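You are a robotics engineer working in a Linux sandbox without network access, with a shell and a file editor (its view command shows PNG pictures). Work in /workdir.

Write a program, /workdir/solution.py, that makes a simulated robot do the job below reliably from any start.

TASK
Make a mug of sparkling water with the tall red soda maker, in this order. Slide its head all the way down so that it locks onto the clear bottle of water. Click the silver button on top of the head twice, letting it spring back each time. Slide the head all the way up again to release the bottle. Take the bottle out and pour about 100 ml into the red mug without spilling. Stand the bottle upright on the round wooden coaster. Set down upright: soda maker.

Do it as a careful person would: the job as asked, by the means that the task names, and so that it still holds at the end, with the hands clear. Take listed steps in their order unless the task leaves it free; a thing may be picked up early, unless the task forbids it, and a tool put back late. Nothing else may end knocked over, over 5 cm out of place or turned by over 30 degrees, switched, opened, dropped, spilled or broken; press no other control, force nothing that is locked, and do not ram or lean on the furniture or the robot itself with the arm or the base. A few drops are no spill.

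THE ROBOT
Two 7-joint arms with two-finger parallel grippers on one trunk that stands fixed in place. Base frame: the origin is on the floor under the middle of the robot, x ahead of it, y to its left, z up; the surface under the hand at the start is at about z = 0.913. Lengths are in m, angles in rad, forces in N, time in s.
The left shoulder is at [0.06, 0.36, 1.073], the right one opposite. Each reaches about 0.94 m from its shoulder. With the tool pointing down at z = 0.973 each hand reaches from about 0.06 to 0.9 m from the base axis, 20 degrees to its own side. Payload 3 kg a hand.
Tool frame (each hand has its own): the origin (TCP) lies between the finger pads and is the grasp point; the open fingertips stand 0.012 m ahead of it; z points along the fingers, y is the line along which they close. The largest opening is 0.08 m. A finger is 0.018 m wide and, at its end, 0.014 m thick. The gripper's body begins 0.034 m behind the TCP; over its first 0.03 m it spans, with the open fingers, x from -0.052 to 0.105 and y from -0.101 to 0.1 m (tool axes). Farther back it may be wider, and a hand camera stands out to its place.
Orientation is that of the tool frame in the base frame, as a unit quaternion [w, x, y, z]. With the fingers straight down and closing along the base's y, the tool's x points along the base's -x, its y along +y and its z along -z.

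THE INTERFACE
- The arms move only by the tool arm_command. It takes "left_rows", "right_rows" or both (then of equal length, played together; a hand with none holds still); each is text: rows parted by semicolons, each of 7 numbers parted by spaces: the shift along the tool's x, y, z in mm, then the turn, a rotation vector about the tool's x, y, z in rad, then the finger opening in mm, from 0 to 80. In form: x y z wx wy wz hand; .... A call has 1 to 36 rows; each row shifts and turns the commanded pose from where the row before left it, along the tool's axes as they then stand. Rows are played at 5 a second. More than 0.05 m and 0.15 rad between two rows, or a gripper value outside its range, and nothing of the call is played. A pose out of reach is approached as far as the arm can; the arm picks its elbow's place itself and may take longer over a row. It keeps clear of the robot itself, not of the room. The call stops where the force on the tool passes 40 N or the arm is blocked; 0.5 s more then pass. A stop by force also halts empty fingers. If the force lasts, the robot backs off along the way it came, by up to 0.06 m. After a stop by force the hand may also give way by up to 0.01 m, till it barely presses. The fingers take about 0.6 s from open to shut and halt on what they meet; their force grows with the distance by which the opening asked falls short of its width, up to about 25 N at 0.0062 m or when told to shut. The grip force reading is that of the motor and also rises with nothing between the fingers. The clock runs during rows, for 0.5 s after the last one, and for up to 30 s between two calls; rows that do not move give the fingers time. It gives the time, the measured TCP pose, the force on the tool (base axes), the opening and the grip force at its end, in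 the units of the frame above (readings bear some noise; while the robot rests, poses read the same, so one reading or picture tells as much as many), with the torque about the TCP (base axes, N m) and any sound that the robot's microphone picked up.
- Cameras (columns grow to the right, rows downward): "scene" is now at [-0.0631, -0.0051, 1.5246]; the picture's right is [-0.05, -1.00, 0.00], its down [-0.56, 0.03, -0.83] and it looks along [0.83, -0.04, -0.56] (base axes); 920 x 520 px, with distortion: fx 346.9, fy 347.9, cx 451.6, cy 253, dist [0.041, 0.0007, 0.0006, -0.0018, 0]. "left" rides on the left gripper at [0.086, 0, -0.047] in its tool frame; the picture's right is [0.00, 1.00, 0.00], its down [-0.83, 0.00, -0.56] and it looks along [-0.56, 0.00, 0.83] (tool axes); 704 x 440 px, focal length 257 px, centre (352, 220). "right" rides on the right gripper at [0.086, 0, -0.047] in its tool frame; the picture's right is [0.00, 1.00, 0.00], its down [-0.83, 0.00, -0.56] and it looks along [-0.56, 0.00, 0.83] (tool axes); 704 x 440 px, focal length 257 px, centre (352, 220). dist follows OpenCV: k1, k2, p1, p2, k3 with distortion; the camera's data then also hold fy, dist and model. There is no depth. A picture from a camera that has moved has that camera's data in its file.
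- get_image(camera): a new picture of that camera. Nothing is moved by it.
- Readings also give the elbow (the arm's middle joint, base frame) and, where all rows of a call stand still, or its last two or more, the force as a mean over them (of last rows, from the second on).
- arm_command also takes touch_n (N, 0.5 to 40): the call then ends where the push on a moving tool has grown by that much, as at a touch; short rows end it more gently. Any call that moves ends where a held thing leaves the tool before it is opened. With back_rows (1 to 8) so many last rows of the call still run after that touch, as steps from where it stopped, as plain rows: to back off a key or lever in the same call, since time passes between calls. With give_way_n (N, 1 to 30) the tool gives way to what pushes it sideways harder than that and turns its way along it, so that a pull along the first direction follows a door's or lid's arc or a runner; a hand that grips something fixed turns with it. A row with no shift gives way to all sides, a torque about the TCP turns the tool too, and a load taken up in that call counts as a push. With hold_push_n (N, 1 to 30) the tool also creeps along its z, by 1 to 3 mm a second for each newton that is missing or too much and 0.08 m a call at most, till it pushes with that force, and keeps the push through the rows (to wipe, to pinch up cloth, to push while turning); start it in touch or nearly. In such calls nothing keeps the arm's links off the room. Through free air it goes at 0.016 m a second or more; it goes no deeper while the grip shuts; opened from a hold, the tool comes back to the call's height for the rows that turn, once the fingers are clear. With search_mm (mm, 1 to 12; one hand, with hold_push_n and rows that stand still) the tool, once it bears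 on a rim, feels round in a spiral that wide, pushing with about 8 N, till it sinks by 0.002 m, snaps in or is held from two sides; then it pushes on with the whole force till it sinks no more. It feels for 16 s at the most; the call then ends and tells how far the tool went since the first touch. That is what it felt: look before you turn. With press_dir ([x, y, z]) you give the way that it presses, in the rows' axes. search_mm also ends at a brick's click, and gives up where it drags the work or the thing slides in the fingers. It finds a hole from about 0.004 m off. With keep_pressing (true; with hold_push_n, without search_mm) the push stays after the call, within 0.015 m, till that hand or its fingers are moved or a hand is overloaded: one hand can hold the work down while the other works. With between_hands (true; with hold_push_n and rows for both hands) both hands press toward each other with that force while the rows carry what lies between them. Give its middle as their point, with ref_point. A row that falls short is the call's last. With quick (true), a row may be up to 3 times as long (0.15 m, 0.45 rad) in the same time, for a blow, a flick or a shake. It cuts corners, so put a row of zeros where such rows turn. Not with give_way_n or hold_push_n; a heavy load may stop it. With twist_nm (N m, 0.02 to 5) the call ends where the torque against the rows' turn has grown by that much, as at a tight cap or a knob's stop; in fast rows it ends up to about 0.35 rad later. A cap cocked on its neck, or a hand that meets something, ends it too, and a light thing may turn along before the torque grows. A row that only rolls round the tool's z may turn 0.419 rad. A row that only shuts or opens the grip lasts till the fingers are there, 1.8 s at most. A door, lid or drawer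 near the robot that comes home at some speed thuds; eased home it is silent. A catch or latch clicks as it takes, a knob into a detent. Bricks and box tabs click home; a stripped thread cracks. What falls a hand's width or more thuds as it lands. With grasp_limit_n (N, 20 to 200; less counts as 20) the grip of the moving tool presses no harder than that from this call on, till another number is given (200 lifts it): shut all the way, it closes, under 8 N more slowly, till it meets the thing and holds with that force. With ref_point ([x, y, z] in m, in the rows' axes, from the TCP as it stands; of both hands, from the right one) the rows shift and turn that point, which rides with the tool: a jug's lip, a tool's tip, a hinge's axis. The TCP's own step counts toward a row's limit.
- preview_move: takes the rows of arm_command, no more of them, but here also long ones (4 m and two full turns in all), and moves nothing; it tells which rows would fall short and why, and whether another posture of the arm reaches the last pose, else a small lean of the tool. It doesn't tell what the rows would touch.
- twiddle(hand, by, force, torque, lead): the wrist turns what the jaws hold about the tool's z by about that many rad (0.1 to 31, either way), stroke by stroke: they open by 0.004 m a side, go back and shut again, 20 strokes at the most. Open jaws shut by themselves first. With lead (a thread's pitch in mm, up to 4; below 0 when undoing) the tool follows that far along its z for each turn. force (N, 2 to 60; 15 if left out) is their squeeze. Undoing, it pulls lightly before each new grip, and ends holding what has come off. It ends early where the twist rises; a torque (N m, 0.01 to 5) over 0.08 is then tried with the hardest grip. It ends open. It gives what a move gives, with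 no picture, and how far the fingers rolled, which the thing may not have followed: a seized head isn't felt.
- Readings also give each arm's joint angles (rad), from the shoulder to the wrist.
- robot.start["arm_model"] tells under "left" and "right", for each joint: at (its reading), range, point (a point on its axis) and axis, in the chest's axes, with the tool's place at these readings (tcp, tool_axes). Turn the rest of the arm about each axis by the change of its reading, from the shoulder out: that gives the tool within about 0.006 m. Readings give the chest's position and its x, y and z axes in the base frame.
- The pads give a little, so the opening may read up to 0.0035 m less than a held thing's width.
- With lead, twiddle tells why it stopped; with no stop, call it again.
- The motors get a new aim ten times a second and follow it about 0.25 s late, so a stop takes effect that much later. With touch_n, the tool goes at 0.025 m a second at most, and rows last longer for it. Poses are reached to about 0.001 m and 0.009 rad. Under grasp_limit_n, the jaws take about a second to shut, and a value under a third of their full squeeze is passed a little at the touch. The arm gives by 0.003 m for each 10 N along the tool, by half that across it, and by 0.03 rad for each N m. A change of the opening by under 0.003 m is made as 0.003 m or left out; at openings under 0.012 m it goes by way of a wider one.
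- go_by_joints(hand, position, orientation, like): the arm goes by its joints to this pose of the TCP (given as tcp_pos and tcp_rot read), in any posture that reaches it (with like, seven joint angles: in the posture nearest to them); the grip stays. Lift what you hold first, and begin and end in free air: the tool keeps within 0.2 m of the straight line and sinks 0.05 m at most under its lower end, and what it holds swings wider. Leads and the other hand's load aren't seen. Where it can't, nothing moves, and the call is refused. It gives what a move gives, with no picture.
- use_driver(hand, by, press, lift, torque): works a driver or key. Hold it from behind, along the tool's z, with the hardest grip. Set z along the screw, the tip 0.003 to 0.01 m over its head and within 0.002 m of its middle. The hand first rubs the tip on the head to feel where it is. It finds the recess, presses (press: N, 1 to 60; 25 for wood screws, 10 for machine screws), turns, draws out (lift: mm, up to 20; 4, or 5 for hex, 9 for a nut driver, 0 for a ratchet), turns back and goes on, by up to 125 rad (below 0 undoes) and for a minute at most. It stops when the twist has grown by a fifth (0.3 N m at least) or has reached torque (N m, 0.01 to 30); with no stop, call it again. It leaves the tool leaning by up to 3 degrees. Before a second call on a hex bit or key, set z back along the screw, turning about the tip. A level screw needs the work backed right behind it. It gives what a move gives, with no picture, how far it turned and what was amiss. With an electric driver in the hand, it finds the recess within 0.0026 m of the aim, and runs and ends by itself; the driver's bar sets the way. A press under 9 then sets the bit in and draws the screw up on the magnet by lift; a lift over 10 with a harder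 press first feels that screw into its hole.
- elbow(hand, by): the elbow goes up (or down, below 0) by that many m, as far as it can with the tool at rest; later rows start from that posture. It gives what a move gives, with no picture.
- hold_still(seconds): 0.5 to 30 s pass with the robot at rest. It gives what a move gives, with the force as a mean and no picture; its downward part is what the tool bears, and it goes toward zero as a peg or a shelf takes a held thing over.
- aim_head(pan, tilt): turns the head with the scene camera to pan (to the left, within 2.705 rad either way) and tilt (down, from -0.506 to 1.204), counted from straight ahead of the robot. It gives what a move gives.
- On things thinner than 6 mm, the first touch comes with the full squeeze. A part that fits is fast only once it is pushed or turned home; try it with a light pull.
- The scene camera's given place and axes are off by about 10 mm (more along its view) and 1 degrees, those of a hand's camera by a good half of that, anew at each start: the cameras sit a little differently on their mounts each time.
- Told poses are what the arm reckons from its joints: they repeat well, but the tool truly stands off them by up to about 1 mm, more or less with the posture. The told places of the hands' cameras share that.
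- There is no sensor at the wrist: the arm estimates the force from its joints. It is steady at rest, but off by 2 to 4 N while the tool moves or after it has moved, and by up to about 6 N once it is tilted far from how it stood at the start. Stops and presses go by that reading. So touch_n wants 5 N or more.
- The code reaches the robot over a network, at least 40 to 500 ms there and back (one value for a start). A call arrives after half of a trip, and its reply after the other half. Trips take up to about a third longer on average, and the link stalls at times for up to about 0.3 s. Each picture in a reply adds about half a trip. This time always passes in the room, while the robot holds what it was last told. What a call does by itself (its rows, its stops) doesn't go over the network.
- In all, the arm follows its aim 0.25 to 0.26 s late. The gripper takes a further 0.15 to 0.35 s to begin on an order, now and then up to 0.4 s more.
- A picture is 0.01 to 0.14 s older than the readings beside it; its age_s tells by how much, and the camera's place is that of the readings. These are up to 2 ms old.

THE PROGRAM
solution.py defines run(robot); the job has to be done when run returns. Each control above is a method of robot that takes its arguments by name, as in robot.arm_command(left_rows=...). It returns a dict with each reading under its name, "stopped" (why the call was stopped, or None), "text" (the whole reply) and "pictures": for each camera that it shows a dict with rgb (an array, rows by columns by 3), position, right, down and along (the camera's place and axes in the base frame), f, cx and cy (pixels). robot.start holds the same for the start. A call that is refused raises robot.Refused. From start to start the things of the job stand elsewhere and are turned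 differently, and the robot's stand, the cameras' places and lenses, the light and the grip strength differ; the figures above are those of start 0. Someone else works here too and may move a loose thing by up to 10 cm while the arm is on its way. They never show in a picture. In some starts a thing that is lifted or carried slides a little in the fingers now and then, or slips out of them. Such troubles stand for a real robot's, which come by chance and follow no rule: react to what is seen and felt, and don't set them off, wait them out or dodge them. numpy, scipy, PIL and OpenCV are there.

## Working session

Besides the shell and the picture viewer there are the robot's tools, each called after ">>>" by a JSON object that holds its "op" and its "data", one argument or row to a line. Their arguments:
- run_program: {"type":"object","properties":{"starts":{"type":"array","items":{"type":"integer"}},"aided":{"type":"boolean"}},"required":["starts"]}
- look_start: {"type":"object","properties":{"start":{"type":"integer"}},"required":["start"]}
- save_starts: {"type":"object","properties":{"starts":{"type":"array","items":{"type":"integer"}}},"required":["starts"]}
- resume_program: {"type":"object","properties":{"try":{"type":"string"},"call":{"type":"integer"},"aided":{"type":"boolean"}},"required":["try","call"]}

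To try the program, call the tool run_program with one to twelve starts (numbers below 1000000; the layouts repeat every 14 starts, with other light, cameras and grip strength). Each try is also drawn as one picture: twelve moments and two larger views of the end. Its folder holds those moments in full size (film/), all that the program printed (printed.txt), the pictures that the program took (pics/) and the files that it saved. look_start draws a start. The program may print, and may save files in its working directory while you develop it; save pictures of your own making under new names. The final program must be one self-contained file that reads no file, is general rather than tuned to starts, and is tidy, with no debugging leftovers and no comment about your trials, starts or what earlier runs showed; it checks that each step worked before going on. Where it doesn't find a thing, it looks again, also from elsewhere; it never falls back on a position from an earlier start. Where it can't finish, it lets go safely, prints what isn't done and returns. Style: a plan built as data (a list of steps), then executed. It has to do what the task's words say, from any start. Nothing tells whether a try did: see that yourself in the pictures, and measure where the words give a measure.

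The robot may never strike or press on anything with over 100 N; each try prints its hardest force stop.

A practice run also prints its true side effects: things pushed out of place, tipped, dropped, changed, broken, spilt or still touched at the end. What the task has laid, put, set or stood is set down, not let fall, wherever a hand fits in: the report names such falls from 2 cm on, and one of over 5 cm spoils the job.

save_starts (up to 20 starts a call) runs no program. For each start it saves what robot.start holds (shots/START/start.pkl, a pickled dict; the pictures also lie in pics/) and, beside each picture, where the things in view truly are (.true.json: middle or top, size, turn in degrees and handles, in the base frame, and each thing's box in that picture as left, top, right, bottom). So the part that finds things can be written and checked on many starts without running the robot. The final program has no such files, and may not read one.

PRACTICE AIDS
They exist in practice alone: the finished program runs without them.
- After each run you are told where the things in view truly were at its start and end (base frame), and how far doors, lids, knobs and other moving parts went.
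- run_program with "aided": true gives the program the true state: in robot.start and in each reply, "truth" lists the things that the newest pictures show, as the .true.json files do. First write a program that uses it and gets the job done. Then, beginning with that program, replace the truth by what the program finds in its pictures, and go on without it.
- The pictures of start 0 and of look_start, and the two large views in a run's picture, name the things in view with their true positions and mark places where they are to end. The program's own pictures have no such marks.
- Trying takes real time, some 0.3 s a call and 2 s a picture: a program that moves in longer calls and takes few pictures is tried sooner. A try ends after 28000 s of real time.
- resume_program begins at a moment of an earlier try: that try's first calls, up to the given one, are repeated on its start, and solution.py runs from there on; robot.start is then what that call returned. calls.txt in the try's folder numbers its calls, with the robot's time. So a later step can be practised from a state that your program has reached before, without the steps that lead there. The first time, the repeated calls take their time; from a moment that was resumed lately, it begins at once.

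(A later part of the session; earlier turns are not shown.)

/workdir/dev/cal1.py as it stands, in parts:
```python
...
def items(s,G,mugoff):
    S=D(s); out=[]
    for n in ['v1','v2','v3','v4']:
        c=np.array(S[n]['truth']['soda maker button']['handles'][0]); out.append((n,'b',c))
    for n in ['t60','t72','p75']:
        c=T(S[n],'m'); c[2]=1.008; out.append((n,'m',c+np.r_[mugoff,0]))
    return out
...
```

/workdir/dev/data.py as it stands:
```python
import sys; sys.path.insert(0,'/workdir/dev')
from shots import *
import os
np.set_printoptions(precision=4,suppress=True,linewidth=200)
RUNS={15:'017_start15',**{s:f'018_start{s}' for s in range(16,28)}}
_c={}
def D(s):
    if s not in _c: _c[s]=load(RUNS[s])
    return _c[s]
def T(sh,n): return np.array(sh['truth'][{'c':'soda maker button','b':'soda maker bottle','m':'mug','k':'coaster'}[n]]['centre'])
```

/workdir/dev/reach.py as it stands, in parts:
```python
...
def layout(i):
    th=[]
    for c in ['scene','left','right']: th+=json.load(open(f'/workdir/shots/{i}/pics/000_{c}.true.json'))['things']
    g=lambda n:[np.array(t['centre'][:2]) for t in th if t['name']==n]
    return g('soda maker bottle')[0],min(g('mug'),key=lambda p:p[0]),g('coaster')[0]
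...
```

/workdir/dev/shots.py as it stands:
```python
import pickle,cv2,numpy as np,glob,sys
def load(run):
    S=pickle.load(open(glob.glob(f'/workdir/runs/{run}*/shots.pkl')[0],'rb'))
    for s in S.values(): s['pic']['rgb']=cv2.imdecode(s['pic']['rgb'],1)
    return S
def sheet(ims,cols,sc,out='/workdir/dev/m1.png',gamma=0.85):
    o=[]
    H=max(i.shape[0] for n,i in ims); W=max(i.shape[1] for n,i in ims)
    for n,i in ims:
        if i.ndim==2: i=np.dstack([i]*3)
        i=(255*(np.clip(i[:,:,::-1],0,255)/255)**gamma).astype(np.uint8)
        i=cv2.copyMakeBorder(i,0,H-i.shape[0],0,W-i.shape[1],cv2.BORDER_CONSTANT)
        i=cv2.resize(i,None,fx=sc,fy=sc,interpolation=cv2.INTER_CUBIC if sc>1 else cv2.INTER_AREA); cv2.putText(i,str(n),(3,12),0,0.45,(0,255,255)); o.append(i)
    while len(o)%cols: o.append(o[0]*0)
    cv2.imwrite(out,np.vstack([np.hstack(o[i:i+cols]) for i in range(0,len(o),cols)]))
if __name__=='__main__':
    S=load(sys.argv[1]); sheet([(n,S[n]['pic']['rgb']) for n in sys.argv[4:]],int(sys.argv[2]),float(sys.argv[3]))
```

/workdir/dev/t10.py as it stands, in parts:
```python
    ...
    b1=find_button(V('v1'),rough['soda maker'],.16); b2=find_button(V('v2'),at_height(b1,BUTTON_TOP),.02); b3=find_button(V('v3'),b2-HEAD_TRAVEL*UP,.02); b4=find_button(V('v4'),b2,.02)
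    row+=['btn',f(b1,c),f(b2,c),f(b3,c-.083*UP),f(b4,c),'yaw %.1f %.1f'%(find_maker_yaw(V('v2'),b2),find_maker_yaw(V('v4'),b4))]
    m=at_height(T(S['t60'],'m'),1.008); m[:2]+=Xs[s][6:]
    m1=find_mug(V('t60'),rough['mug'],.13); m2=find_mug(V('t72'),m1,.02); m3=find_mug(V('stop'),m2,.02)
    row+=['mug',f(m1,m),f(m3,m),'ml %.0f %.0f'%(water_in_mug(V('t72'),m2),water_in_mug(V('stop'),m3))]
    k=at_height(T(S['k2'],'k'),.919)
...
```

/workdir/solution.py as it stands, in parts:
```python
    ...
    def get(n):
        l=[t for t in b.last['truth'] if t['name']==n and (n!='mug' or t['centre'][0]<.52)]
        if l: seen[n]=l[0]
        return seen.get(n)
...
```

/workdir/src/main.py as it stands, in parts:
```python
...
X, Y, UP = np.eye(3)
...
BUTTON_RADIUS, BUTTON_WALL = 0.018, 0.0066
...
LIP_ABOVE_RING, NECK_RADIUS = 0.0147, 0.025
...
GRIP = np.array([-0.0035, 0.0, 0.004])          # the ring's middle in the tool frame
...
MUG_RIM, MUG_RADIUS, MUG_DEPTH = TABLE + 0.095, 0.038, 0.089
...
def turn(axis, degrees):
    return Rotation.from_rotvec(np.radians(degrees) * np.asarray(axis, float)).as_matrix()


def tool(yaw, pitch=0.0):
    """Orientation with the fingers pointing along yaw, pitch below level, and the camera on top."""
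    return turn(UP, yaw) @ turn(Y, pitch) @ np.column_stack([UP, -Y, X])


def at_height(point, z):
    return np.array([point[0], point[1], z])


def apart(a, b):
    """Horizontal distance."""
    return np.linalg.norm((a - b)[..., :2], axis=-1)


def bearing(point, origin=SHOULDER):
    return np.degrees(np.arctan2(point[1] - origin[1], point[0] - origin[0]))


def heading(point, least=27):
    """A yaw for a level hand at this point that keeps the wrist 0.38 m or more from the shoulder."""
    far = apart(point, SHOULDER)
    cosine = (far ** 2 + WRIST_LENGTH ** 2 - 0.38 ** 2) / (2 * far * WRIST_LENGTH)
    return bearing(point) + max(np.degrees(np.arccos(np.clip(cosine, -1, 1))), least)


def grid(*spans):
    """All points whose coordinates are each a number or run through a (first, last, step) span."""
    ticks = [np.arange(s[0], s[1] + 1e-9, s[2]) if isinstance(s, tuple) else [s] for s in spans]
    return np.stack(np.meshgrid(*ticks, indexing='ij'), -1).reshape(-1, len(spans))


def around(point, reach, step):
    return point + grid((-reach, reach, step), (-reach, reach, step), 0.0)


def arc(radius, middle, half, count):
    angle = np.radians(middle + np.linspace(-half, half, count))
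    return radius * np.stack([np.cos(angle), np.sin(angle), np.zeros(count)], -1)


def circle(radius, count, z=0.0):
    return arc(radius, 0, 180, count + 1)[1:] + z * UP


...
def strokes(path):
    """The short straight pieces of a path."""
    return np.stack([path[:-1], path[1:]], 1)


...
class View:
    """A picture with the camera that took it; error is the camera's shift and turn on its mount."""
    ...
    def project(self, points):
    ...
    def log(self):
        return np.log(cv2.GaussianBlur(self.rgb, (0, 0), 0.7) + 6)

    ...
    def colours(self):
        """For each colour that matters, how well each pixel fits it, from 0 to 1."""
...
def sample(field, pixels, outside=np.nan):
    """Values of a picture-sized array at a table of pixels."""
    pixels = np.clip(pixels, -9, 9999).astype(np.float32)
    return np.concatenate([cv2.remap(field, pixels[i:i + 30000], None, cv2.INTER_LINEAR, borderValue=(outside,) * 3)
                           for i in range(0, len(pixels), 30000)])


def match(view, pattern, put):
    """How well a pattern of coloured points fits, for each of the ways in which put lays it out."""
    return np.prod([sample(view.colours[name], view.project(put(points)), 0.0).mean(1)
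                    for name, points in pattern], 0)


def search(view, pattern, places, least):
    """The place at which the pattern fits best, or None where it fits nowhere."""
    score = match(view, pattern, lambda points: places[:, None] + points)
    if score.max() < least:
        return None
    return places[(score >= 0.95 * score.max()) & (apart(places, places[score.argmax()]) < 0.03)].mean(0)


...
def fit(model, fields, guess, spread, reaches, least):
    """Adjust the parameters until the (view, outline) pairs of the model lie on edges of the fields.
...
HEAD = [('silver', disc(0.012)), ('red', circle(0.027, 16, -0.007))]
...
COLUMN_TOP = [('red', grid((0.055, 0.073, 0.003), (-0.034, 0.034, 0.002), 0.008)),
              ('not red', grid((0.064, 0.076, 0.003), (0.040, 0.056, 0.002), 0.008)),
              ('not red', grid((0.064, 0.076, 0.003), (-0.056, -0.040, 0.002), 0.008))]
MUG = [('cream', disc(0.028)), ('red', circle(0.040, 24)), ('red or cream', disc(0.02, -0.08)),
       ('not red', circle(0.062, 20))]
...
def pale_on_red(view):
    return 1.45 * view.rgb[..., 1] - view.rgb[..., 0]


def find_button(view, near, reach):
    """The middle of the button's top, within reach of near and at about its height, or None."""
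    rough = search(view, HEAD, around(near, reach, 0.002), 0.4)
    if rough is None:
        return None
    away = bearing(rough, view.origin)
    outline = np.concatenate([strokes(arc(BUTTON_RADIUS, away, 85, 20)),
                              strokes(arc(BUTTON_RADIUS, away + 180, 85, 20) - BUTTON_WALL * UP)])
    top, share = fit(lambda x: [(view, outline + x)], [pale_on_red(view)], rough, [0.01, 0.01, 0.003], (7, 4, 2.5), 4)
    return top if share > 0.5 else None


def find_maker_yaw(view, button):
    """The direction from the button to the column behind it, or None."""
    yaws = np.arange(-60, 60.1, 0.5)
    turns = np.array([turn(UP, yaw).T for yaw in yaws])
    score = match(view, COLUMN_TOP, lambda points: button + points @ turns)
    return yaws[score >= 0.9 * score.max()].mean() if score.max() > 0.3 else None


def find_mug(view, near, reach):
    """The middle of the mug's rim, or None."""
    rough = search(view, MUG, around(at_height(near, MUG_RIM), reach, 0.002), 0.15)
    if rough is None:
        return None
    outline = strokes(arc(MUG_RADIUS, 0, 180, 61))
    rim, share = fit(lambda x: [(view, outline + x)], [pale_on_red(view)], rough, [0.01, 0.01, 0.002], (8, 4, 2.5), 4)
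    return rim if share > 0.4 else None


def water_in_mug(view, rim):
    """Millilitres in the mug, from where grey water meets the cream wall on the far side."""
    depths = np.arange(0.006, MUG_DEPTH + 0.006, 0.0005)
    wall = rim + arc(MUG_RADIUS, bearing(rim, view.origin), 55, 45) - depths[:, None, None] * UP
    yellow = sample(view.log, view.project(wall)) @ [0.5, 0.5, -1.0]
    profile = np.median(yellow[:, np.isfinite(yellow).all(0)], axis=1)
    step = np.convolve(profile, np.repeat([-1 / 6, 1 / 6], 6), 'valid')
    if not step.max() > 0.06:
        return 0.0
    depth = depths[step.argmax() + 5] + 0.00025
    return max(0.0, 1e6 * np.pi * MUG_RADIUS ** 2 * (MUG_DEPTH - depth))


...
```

```bash
cd /workdir/dev; sed -i "s/water_in_mug(V('stop'),m3))/-1 if m3 is None else water_in_mug(V('stop'),m3))/; s/(water_in_mug(V('t72'),m2),/(-1 if m2 is None else water_in_mug(V('t72'),m2),/" t10.py; python t10.py
```

```text
15 btn -0,-1,0 1,-0,-3 1,-1,-1 1,-0,-1 yaw -0.2 -1.2 mug -1,-0,0 None ml 0 -1 cst -1,-1,-0 ring 3,-1,-1 0,0,0 0,-1,0 held 2,0,1 3,0,1 1,0,1 3
16 btn 2,0,1 2,-0,-1 2,-0,-1 2,-0,-1 yaw 0.0 2.5 mug -0,-0,0 -0,-0,1 ml 0 155 cst 1,-0,-0 1,1,0 ring 2,1,0 0,0,1 0,0,0 held 0,0,0 -1,0,1 -1,0,1 3
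17 btn -4,-1,2 -0,-1,-1 -1,-1,-0 -1,-1,-0 yaw 2.0 0.8 mug 1,-0,-1 None ml 0 -1 cst -1,-1,-0 -0,1,0 ring 0,0,-0 -0,-1,0 0,0,-1 held 1,0,0 2,0,0 -2,0,1 4
18 btn -1,-0,1 1,-0,-1 0,-0,-1 1,-0,-1 yaw -2.2 1.1 mug 0,0,0 None ml 0 -1 cst -1,-1,-0 0,0,0 ring 2,-1,-1 0,0,0 0,-1,1 held 0,0,0 -5,0,0 -8,0,0 3
19 btn -2,1,2 1,2,-0 1,1,0 1,2,-0 yaw -0.2 -2.4 mug -0,-1,-0 -0,-1,-0 ml 0 149 cst 2,1,-0 3,1,0 ring 2,2,-0 0,1,0 1,0,-0 held 1,0,0 -1,0,1 -4,0,1 3
20 btn -1,-1,1 1,-1,-0 1,-1,0 1,-1,-0 yaw 2.0 3.0 mug -1,-1,0 -0,-0,0 ml 0 137 cst -0,-1,-0 1,0,0 ring 2,-1,0 1,-1,0 1,0,-0 held -1,0,1 -5,0,11 -10,0,12 3
21 btn 1,-1,0 1,-1,-2 1,-1,-2 1,-2,-2 yaw 2.2 0.8 mug 0,-0,-0 0,-0,-0 ml 0 119 cst 1,-1,-0 1,0,0 ring 1,-1,-0 -0,-1,0 0,0,0 held 0,0,-1 1,0,-1 1,0,-3 4
22 btn -1,-2,-0 1,-1,-2 1,-1,-2 1,-1,-2 yaw 0.5 1.4 mug 0,-0,-0 None ml 0 -1 cst 1,-0,-0 -0,1,0 ring -1,-1,0 0,0,-1 1,0,0 held 2,0,-1 2,0,-1 -1,0,-1 3
23 btn 2,-0,-3 2,-0,-3 2,0,-4 3,-0,-3 yaw 2.8 2.2 mug 0,0,-2 0,0,-1 ml 0 149 cst -2,-1,-0 -0,0,-0 ring -1,-0,0 1,0,-1 2,1,-1 held 0,0,0 -2,0,1 0,0,0 3
24 btn -2,0,2 0,0,-0 0,0,0 0,0,0 yaw -1.5 -0.8 mug -0,-0,0 -0,0,0 ml 0 124 cst -0,0,-0 1,1,0 ring 1,1,0 0,0,0 0,0,0 held 3,0,0 0,0,1 0,0,1 3
25 btn 1,0,0 2,0,-1 2,-0,-1 2,-0,-2 yaw 2.8 1.7 mug 0,-0,-0 0,-0,-1 ml 0 110 cst 1,1,-0 2,1,-0 ring 2,0,-1 1,0,0 1,0,0 held 0,0,2 3,0,1 -4,0,3 3
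26 btn 2,-1,-2 2,-1,-3 2,-1,-3 2,-1,-3 yaw 2.0 0.2 mug 1,0,-2 None ml 0 -1 cst -0,1,-0 2,1,-0 ring -1,-0,-0 0,-1,-0 1,-1,-1 held -1,0,1 -16,0,2 -16,0,2 3
27 btn -3,0,4 1,0,1 0,1,2 0,0,1 yaw 0.8 0.0 mug -0,-1,1 None ml 0 -1 cst 2,0,-0 3,1,0 ring 4,0,-1 1,0,0 0,0,1 held 1,0,0 -4,0,0 -5,0,0 3
```

```bash
cd /workdir/src; python - <<'EOF'
import re
s=open('main.py').read()
old=s[s.index('def find_button'):s.index('def water_in_mug')]
new='''def find_button(view, near, reach):
    """The middle of the button's top, within reach of near and at its height, or None."""
    rough = search(view, HEAD, around(near, reach, 0.002), 0.4)
    if rough is None:
        return None
    away = bearing(rough, view.origin)
    outline = np.concatenate([strokes(arc(BUTTON_RADIUS, away, 85, 20)),
                              strokes(arc(BUTTON_RADIUS, away + 180, 85, 20) - BUTTON_WALL * UP)])
    top, share = fit(lambda x: [(view, outline + x)], [pale_on_red(view)], rough, [0.01, 0.01, 1e-5], (7, 4, 2.5), 4)
    return top if share > 0.5 else None


def find_maker_yaw(view, button):
    """The direction from the button to the column behind it, or None."""
    yaws = np.arange(-60, 60.1, 1.0)
    score = match(view, COLUMN_TOP, lambda points: button + points @ np.array([turn(UP, -yaw) for yaw in yaws]))
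    back = strokes(grid(0.083, (-0.024, 0.024, 0.002), 0.011))
    (yaw, _), share = fit(lambda x: [(view, button + (back + x[1] * X) @ turn(UP, -x[0]))], [view.colours['red']],
                          [yaws[score.argmax()], 0], [5, 0.005], (7, 4, 2.5), 0.1)
    return yaw if score.max() > 0.3 and share > 0.5 else None


def follow_mug(view, near):
    """The middle of the mug's rim, if it is within a few millimetres of near, or None."""
    outline = strokes(arc(MUG_RADIUS, 0, 180, 61))
    rim, share = fit(lambda x: [(view, outline + x)], [pale_on_red(view)], near, [0.01, 0.01, 0.002], (12, 6, 2.5), 4)
    return rim if share > 0.4 and abs(rim[2] - MUG_RIM) < 0.005 else None


def find_mug(view, near):
    """The middle of the mug's rim, or None."""
    rough = search(view, MUG, around(at_height(near, MUG_RIM), 0.14, 0.0025), 0.12)
    return None if rough is None else follow_mug(view, rough)


'''
open('main.py','w').write(s.replace(old,new))
EOF
cd /workdir/dev; sed -i "s/find_mug(V('t60'),rough\['mug'\],.13); m2=find_mug(V('t72'),m1,.02); m3=find_mug(V('stop'),m2,.02)/find_mug(V('t60'),rough['mug']); m2=follow_mug(V('t72'),m1); m3=follow_mug(V('stop'),m2)/; s/'yaw %.1f %.1f'%(find_maker_yaw(V('v2'),b2),find_maker_yaw(V('v4'),b4))/'yaw %.1f %.1f'%(find_maker_yaw(V('v2'),b2) or 99,find_maker_yaw(V('v4'),b4) or 99)/" t10.py; python t10.py | cut -d' ' -f1-15
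```

```text
15 btn -0,-1,-0 -1,-0,-0 -0,-1,-0 -0,-0,-0 yaw 2.1 2.6 mug -1,-0,0 -1,-0,1 ml 0 44
16 btn 3,0,0 1,-0,-0 1,-0,-0 1,-0,-0 yaw -0.3 1.1 mug -0,-0,0 -0,-0,1 ml 0 155
17 btn -1,-1,0 -1,-1,-0 -1,-1,-0 -1,-1,-0 yaw 0.6 0.9 mug 1,-0,-1 -0,0,-0 ml 0 112
18 btn -0,-0,0 -0,-0,-0 -1,-0,-0 -1,-0,-0 yaw 0.7 1.1 mug 0,0,0 0,0,-0 ml 0 128
19 btn 1,1,0 1,2,-0 1,1,0 0,1,-0 yaw -0.6 99.0 mug -0,-1,-0 -0,-1,-0 ml 0 149
20 btn 0,-1,0 1,-1,-0 1,-1,-0 1,-1,-0 yaw 1.6 1.5 mug -1,-1,0 -0,-0,1 ml 0 137
21 btn 1,-1,0 0,-1,-0 0,-1,-0 -0,-2,-0 yaw 0.3 -0.3 mug 0,-0,-0 0,-0,-0 ml 0 119
22 btn -1,-2,-0 -1,-1,-0 -0,-1,-0 -1,-1,-0 yaw 0.5 1.0 mug 0,-0,-0 0,0,-1 ml 0 126
23 btn -3,0,-0 -0,0,-0 -1,0,-0 -0,-0,-0 yaw 2.4 0.3 mug 0,1,-2 0,0,-1 ml 0 149
24 btn 1,1,0 0,0,-0 0,0,0 1,0,0 yaw -1.5 1.7 mug -0,-0,0 -0,0,0 ml 0 124
25 btn 1,-0,0 0,0,-0 1,-0,-0 0,-0,-0 yaw -0.3 0.4 mug 0,-0,-0 0,-0,-1 ml 0 110
26 btn -1,-1,-0 -0,-1,-0 -0,-1,-0 -0,-1,-0 yaw -0.4 -0.1 mug 1,0,-2 1,0,-1 ml 0 0
27 btn 4,0,0 2,0,0 2,1,0 2,0,0 yaw 2.8 1.7 mug -0,-1,1 -0,-0,1 ml 0 137
```

```bash
cd /workdir/dev; cat > t11.py <<'EOF'
import sys; sys.path.insert(0,'/workdir/src')
from data import *
from main import *
import pickle
M=pickle.load(open('mount3.pkl','rb')); ims=[]
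def U(g,z=-.032): return np.concatenate([grid(-.072-g,(-.016,.016,.002),z),grid((-.066,-.046,.002),.0245+g,z),grid((-.066,-.046,.002),-.0245-g,z)])
for s in RUNS:
    S=D(s); row=[]
    for n in ['v1','v2','v4']:
        v=View(S[n]['pic'],M[s]); c=np.array(S[n]['truth']['soda maker button']['handles'][0]); b=find_button(v,c,.01)
        yaws=np.arange(-60,60.1,.25); Tn=np.array([turn(UP,-y) for y in yaws]); f=v.log.min(2)
        g=lambda P:sample(f,v.project(b+P@Tn))
        sc=(g(U(0))-.5*g(U(.0075))-.5*g(U(-.0075))).mean(1); i=sc.argmax(); w=np.clip(sc-.7*sc.max(),0,None)*(abs(yaws-yaws[i])<8)
        row.append('%.1f (%.2f/%.2f)'%(w@yaws/w.sum(),sc.max(),sc[abs(yaws-yaws[i])>10].max()))
        if n!='v4':
            P=np.stack(np.broadcast_arrays(b[0]+np.arange(-.03,-.09,-.0005)[:,None],b[1]+np.arange(.04,-.04,-.0005)[None],b[2]-.032),-1); im=sample(v.rgb,v.project(P),0)
            for p in U(0): im[int((-.03-p[0])/.0005),int((.04-p[1])/.0005)]=(0,255,0)
            ims.append((s,im))
    print(s,row)
sheet(ims,9,1.2)
EOF
python t11.py
```

```text
15 ['0.6 (1.12/0.32)', '-0.7 (0.97/0.30)', '-0.0 (1.23/0.26)']
16 ['0.8 (1.23/0.36)', '-0.1 (1.02/0.31)', '0.3 (1.45/0.34)']
17 ['0.6 (1.05/0.29)', '0.4 (0.93/0.25)', '0.4 (1.40/0.39)']
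18 ['0.7 (1.16/0.40)', '-0.3 (0.90/0.22)', '-0.1 (1.23/0.30)']
19 ['0.9 (1.00/0.32)', '-0.5 (0.90/0.32)', '-0.1 (1.33/0.26)']
20 ['0.5 (1.16/0.44)', '0.1 (0.94/0.30)', '-0.2 (1.31/0.32)']
21 ['0.4 (1.19/0.35)', '-0.4 (0.98/0.27)', '0.4 (1.20/0.35)']
22 ['0.5 (1.10/0.33)', '-0.2 (0.80/0.19)', '0.2 (1.33/0.37)']
23 ['0.9 (1.15/0.36)', '0.0 (0.95/0.33)', '-0.2 (1.43/0.31)']
24 ['0.7 (0.97/0.28)', '0.2 (0.95/0.25)', '0.2 (1.19/0.28)']
25 ['0.9 (1.21/0.40)', '0.0 (1.02/0.34)', '0.2 (1.38/0.35)']
26 ['0.1 (1.27/0.39)', '-0.3 (0.81/0.27)', '-0.4 (1.37/0.40)']
27 ['1.0 (1.06/0.32)', '-0.2 (0.91/0.28)', '0.1 (1.23/0.35)']
```

View /workdir/dev/m1.png

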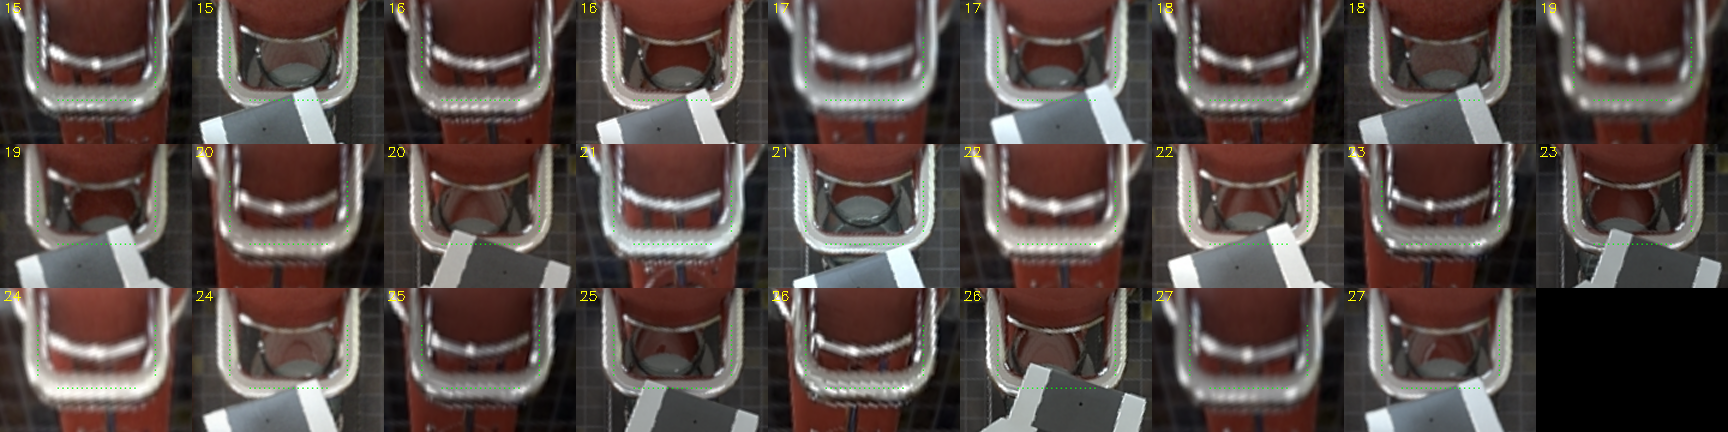

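```bash
cd /workdir/dev; python - <<'EOF'
from data import *
for s in RUNS:
    S=D(s); names=list(S)
    print(s,[round(float(max(np.linalg.norm((T(S[n],k)-T(S[names[0]],k))[:2]) for n in names))*1000) for k in 'mkc'],end='; ')
EOF
cd /workdir; ls runs/018_start16 | head; head -c 1500 runs/018_start16/calls.txt; ls runs/018_start16/pics | head -5
```

```text
15 [0, 0, 0]; 16 [0, 0, 1]; 17 [0, 0, 0]; 18 [0, 0, 0]; 19 [0, 0, 0]; 20 [0, 0, 0]; 21 [0, 0, 1]; 22 [0, 0, 0]; 23 [0, 0, 0]; 24 [0, 0, 0]; 25 [0, 0, 0]; 26 [0, 0, 0]; 27 [0, 0, 0]; calls.txt
film
film.png
log.txt
pics
printed.txt
shots.pkl
solution.py
1 1.8 s arm_command
2 4.2 s arm_command
3 6.8 s arm_command
4 11.9 s arm_command
5 13.3 s aim_head
6 13.6 s get_image
7 14.0 s get_image
8 17.5 s arm_command
9 17.8 s get_image
10 20.2 s arm_command
11 20.5 s get_image
12 22.1 s arm_command
13 27.4 s arm_command
14 28.6 s arm_command
15 30.4 s arm_command
16 30.6 s get_image
17 32.3 s arm_command
18 33.8 s arm_command
19 36.9 s arm_command
20 38.2 s arm_command
21 41.2 s arm_command
22 42.6 s arm_command
23 43.6 s arm_command
24 45.1 s arm_command
25 46.7 s arm_command
26 48.3 s arm_command
27 53.4 s arm_command
28 54.5 s arm_command
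29 55.9 s arm_command
30 57.5 s arm_command
31 57.8 s get_image
32 59.8 s arm_command
33 61.2 s arm_command
34 61.5 s get_image
35 63.2 s arm_command
36 63.5 s get_image
37 65.0 s arm_command
38 65.4 s get_image
39 66.7 s arm_command
40 68.8 s arm_command
41 69.0 s get_image
42 70.4 s arm_command
43 73.3 s arm_command
44 75.6 s arm_command
45 75.9 s get_image
46 76.4 s get_image
47 80.1 s arm_command
48 80.4 s get_image
49 84.3 s arm_command
50 84.5 s get_image
51 86.5 s arm_command
52 86.8 s get_image
53 89.1 s arm_command
54 89.4 s get_image
55 90.8 s arm_command
56 91.1 s get_image
57 92.4 s arm_command
58 92.7 s get_image
59 93.8 s arm_command
60 94.1 s get_image
61 95.7 s hold_still
62 96.0 s get_image
63 97.1 s arm_command
64 97.5 s get_image
65 99.0 s hold_still
66 99.3 s get_image
67 100.4 s arm_command
68 100.7 s get_image
69 102.2 s hold_still
70 102.5 s get_image
71 103.7 s arm_command000_left.json
000_left.png
000_right.json
000_right.png
000_scene.json
```

```bash
cd /workdir/dev; cat > t12.py <<'EOF'
import sys; sys.path.insert(0,'/workdir/src')
from data import *
from main import *
import json,pickle
L,Xs=pickle.load(open('mount2.pkl','rb'))
def things(i):
    th={}
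    for c in ['scene','left','right']:
        for t in json.load(open(f'/workdir/shots/{i}/pics/000_{c}.true.json'))['things']:
            if 'size' in t: th[t['name'],tuple(t['centre'])]=t
    return list(th.values())
def pose(m,yaw,t,fwd,back,z,al):
    R0=tool(yaw); f,r=R0[:,2],R0[:,1]; Tn=turn(f,t); R=Tn@tool(yaw-al)
    return at_height(m,z)+fwd*f-back*r-Tn@(LIP_ABOVE_RING*UP+NECK_RADIUS*r)-R@GRIP,R
body=np.concatenate([np.roll(circle(r,24,z),1,1) for z,r in [(-.205,.041),(-.18,.042),(-.15,.042),(-.12,.042),(-.09,.042),(-.06,.038),(-.03,.03)]])+GRIP
if __name__=='__main__':
  print([(t['name'],t['centre'],t['size'],t.get('foot_top_z')) for t in things(6) if .45<t['centre'][0]<.66 and t['centre'][2]>.9])
  for s in range(14,28):
    if s not in Xs: continue
    m=T(D(s)['t60'],'m'); m[:2]+=Xs[s][6:]; yaw=heading(m,35); row=[]
    for P in [(60,-.075,.03,1.22,12),(72,-.035,.016,1.13,12),(75,-.01,.016,1.07,12),(80,-.01,.016,1.07,12),(86,-.01,.016,1.07,12)]:
        p,R=pose(m,yaw,*P); pts=p+body@R.T; best=(9,'')
        for t in things(s%14):
            if t['name'].startswith(('soda','coaster')) or apart(np.array(t['centre']),m)<.03 or not .4<t['centre'][0]<.7 or 'foot_top_z' not in t: continue
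            d=np.hypot(np.maximum(apart(pts,np.array(t['centre']))-min(t['size'][:2])/2,0),np.maximum(pts[:,2]-t['foot_top_z'][1],0)).min()
            best=min(best,(d,t['name']))
        row.append('%.0f %s'%(best[0]*1000,best[1]))
    print(s%14,round(yaw),row)
EOF
python t12.py
```

```text
[('batter jug', [0.541, 0.443, 0.973], [0.133, 0.09, 0.121], [0.913, 1.034]), ('lemon half', [0.54, 0.25, 0.931], [0.076, 0.076, 0.036], [0.913, 0.949]), ('water glass', [0.57, 0.6, 0.963], [0.072, 0.072, 0.1], [0.913, 1.013]), ('orange half', [0.56, 0.16, 0.931], [0.076, 0.076, 0.036], [0.913, 0.949])]
1 -33 ['9000 ', '9000 ', '9000 ', '9000 ', '9000 ']
2 -35 ['9000 ', '9000 ', '9000 ', '9000 ', '9000 ']
3 18 ['449 teaspoon', '386 teaspoon', '356 teaspoon', '359 teaspoon', '361 teaspoon']
4 -33 ['9000 ', '9000 ', '9000 ', '9000 ', '9000 ']
5 -31 ['261 orange half', '226 orange half', '205 orange half', '205 orange half', '210 orange half']
6 -27 ['270 orange half', '241 orange half', '222 orange half', '224 orange half', '229 orange half']
7 -31 ['9000 ', '9000 ', '9000 ', '9000 ', '9000 ']
8 -28 ['246 water pitcher', '198 water pitcher', '172 water pitcher', '172 water pitcher', '172 water pitcher']
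9 -17 ['176 orange half', '118 orange half', '69 orange half', '81 orange half', '100 orange half']
10 -33 ['258 press glass', '229 press glass', '210 press glass', '212 press glass', '214 press glass']
11 -34 ['305 orange half', '277 orange half', '259 orange half', '260 orange half', '263 orange half']
12 -18 ['187 orange half', '126 orange half', '74 orange half', '87 orange half', '105 orange half']
13 -22 ['9000 ', '9000 ', '9000 ', '9000 ', '9000 ']
```

```bash
cd /workdir/dev; cat > t13.py <<'EOF'
from t12 import *
from reach import layout
rel={}
for i in range(14):
    c=layout(i)[0]
    for t in things(i):
        if 'foot_top_z' in t and not t['name'].startswith(('soda','coaster')):
            r=np.array(t['centre'][:2])-c
            if -.33<r[0]<.1 and abs(r[1])<.7 and t['foot_top_z'][0]>.9 and not(t['name']=='mug' and r[1]>-.55): rel[t['name'],round(r[1],1)]=(r.round(3),min(t['size'][:2])/2,t['foot_top_z'][1])
print({k[0]:(v[0].tolist(),v[1],v[2]) for k,v in rel.items()})
for s in range(15,28):
    m=T(D(s)['t60'],'m'); m[:2]+=Xs[s][6:]; yaw=heading(m,35); row=[]; c=layout(s%14)[0]
    for P in [(60,-.075,.03,1.22,12),(72,-.035,.016,1.13,12),(75,-.01,.016,1.07,12),(80,-.01,.016,1.07,12),(86,-.01,.016,1.07,12)]:
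        p,R=pose(m,yaw,*P); pts=p+body@R.T
        best=min((np.hypot(np.maximum(apart(pts[:,:2],r+c)-rad,0),np.maximum(pts[:,2]-top,0)).min(),k[0]) for k,(r,rad,top) in rel.items())
        row.append('%.0f %s'%(best[0]*1000,best[1][:9]))
    print(s%14,round(yaw),row)
EOF
python t13.py
```

```text
{'batter jug': ([-0.239, 0.613], 0.045, 1.034), 'lemon half': ([-0.24, 0.42], 0.038, 0.949), 'waffle iron': ([-0.008, 0.53], 0.105, 0.976), 'orange half': ([-0.23, 0.24], 0.038, 0.949), 'mug': ([-0.251, -0.623], 0.042, 1.008), 'coffee bean jar': ([-0.16, -0.49], 0.04, 1.033), 'ground coffee glass': ([-0.02, -0.46], 0.028, 0.988), 'teaspoon': ([-0.222, -0.4], 0.0135, 0.923), 'coffee mill hopper': ([0.03, -0.25], 0.059, 1.214), 'grounds cup': ([-0.21, -0.28], 0.045, 0.964), 'water pitcher': ([-0.216, -0.117], 0.055, 1.084), 'coffee mill': ([0.05, -0.257], 0.0915, 1.145), 'press glass': ([-0.22, 0.13], 0.034, 0.998)}
1 -33 ['196 press gla', '147 press gla', '115 press gla', '118 press gla', '125 press gla']
2 -35 ['186 water pit', '140 water pit', '115 water pit', '115 water pit', '115 water pit']
3 18 ['203 water pit', '136 water pit', '105 water pit', '105 water pit', '104 water pit']
4 -33 ['137 water pit', '93 water pit', '71 water pit', '70 water pit', '70 water pit']
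5 -31 ['176 water pit', '125 water pit', '98 water pit', '98 water pit', '98 water pit']
6 -27 ['130 press gla', '75 press gla', '40 press gla', '43 press gla', '54 press gla']
7 -31 ['198 press gla', '141 press gla', '100 press gla', '106 press gla', '115 press gla']
8 -28 ['237 press gla', '189 press gla', '157 press gla', '160 press gla', '166 press gla']
9 -17 ['166 orange ha', '106 orange ha', '52 orange ha', '63 press gla', '71 press gla']
10 -33 ['173 water pit', '127 water pit', '102 water pit', '102 water pit', '102 water pit']
11 -34 ['171 press gla', '123 press gla', '92 press gla', '95 press gla', '102 press gla']
12 -18 ['187 orange ha', '125 orange ha', '72 orange ha', '87 orange ha', '103 press gla']
13 -22 ['125 water pit', '76 water pit', '51 water pit', '51 water pit', '51 water pit']
```

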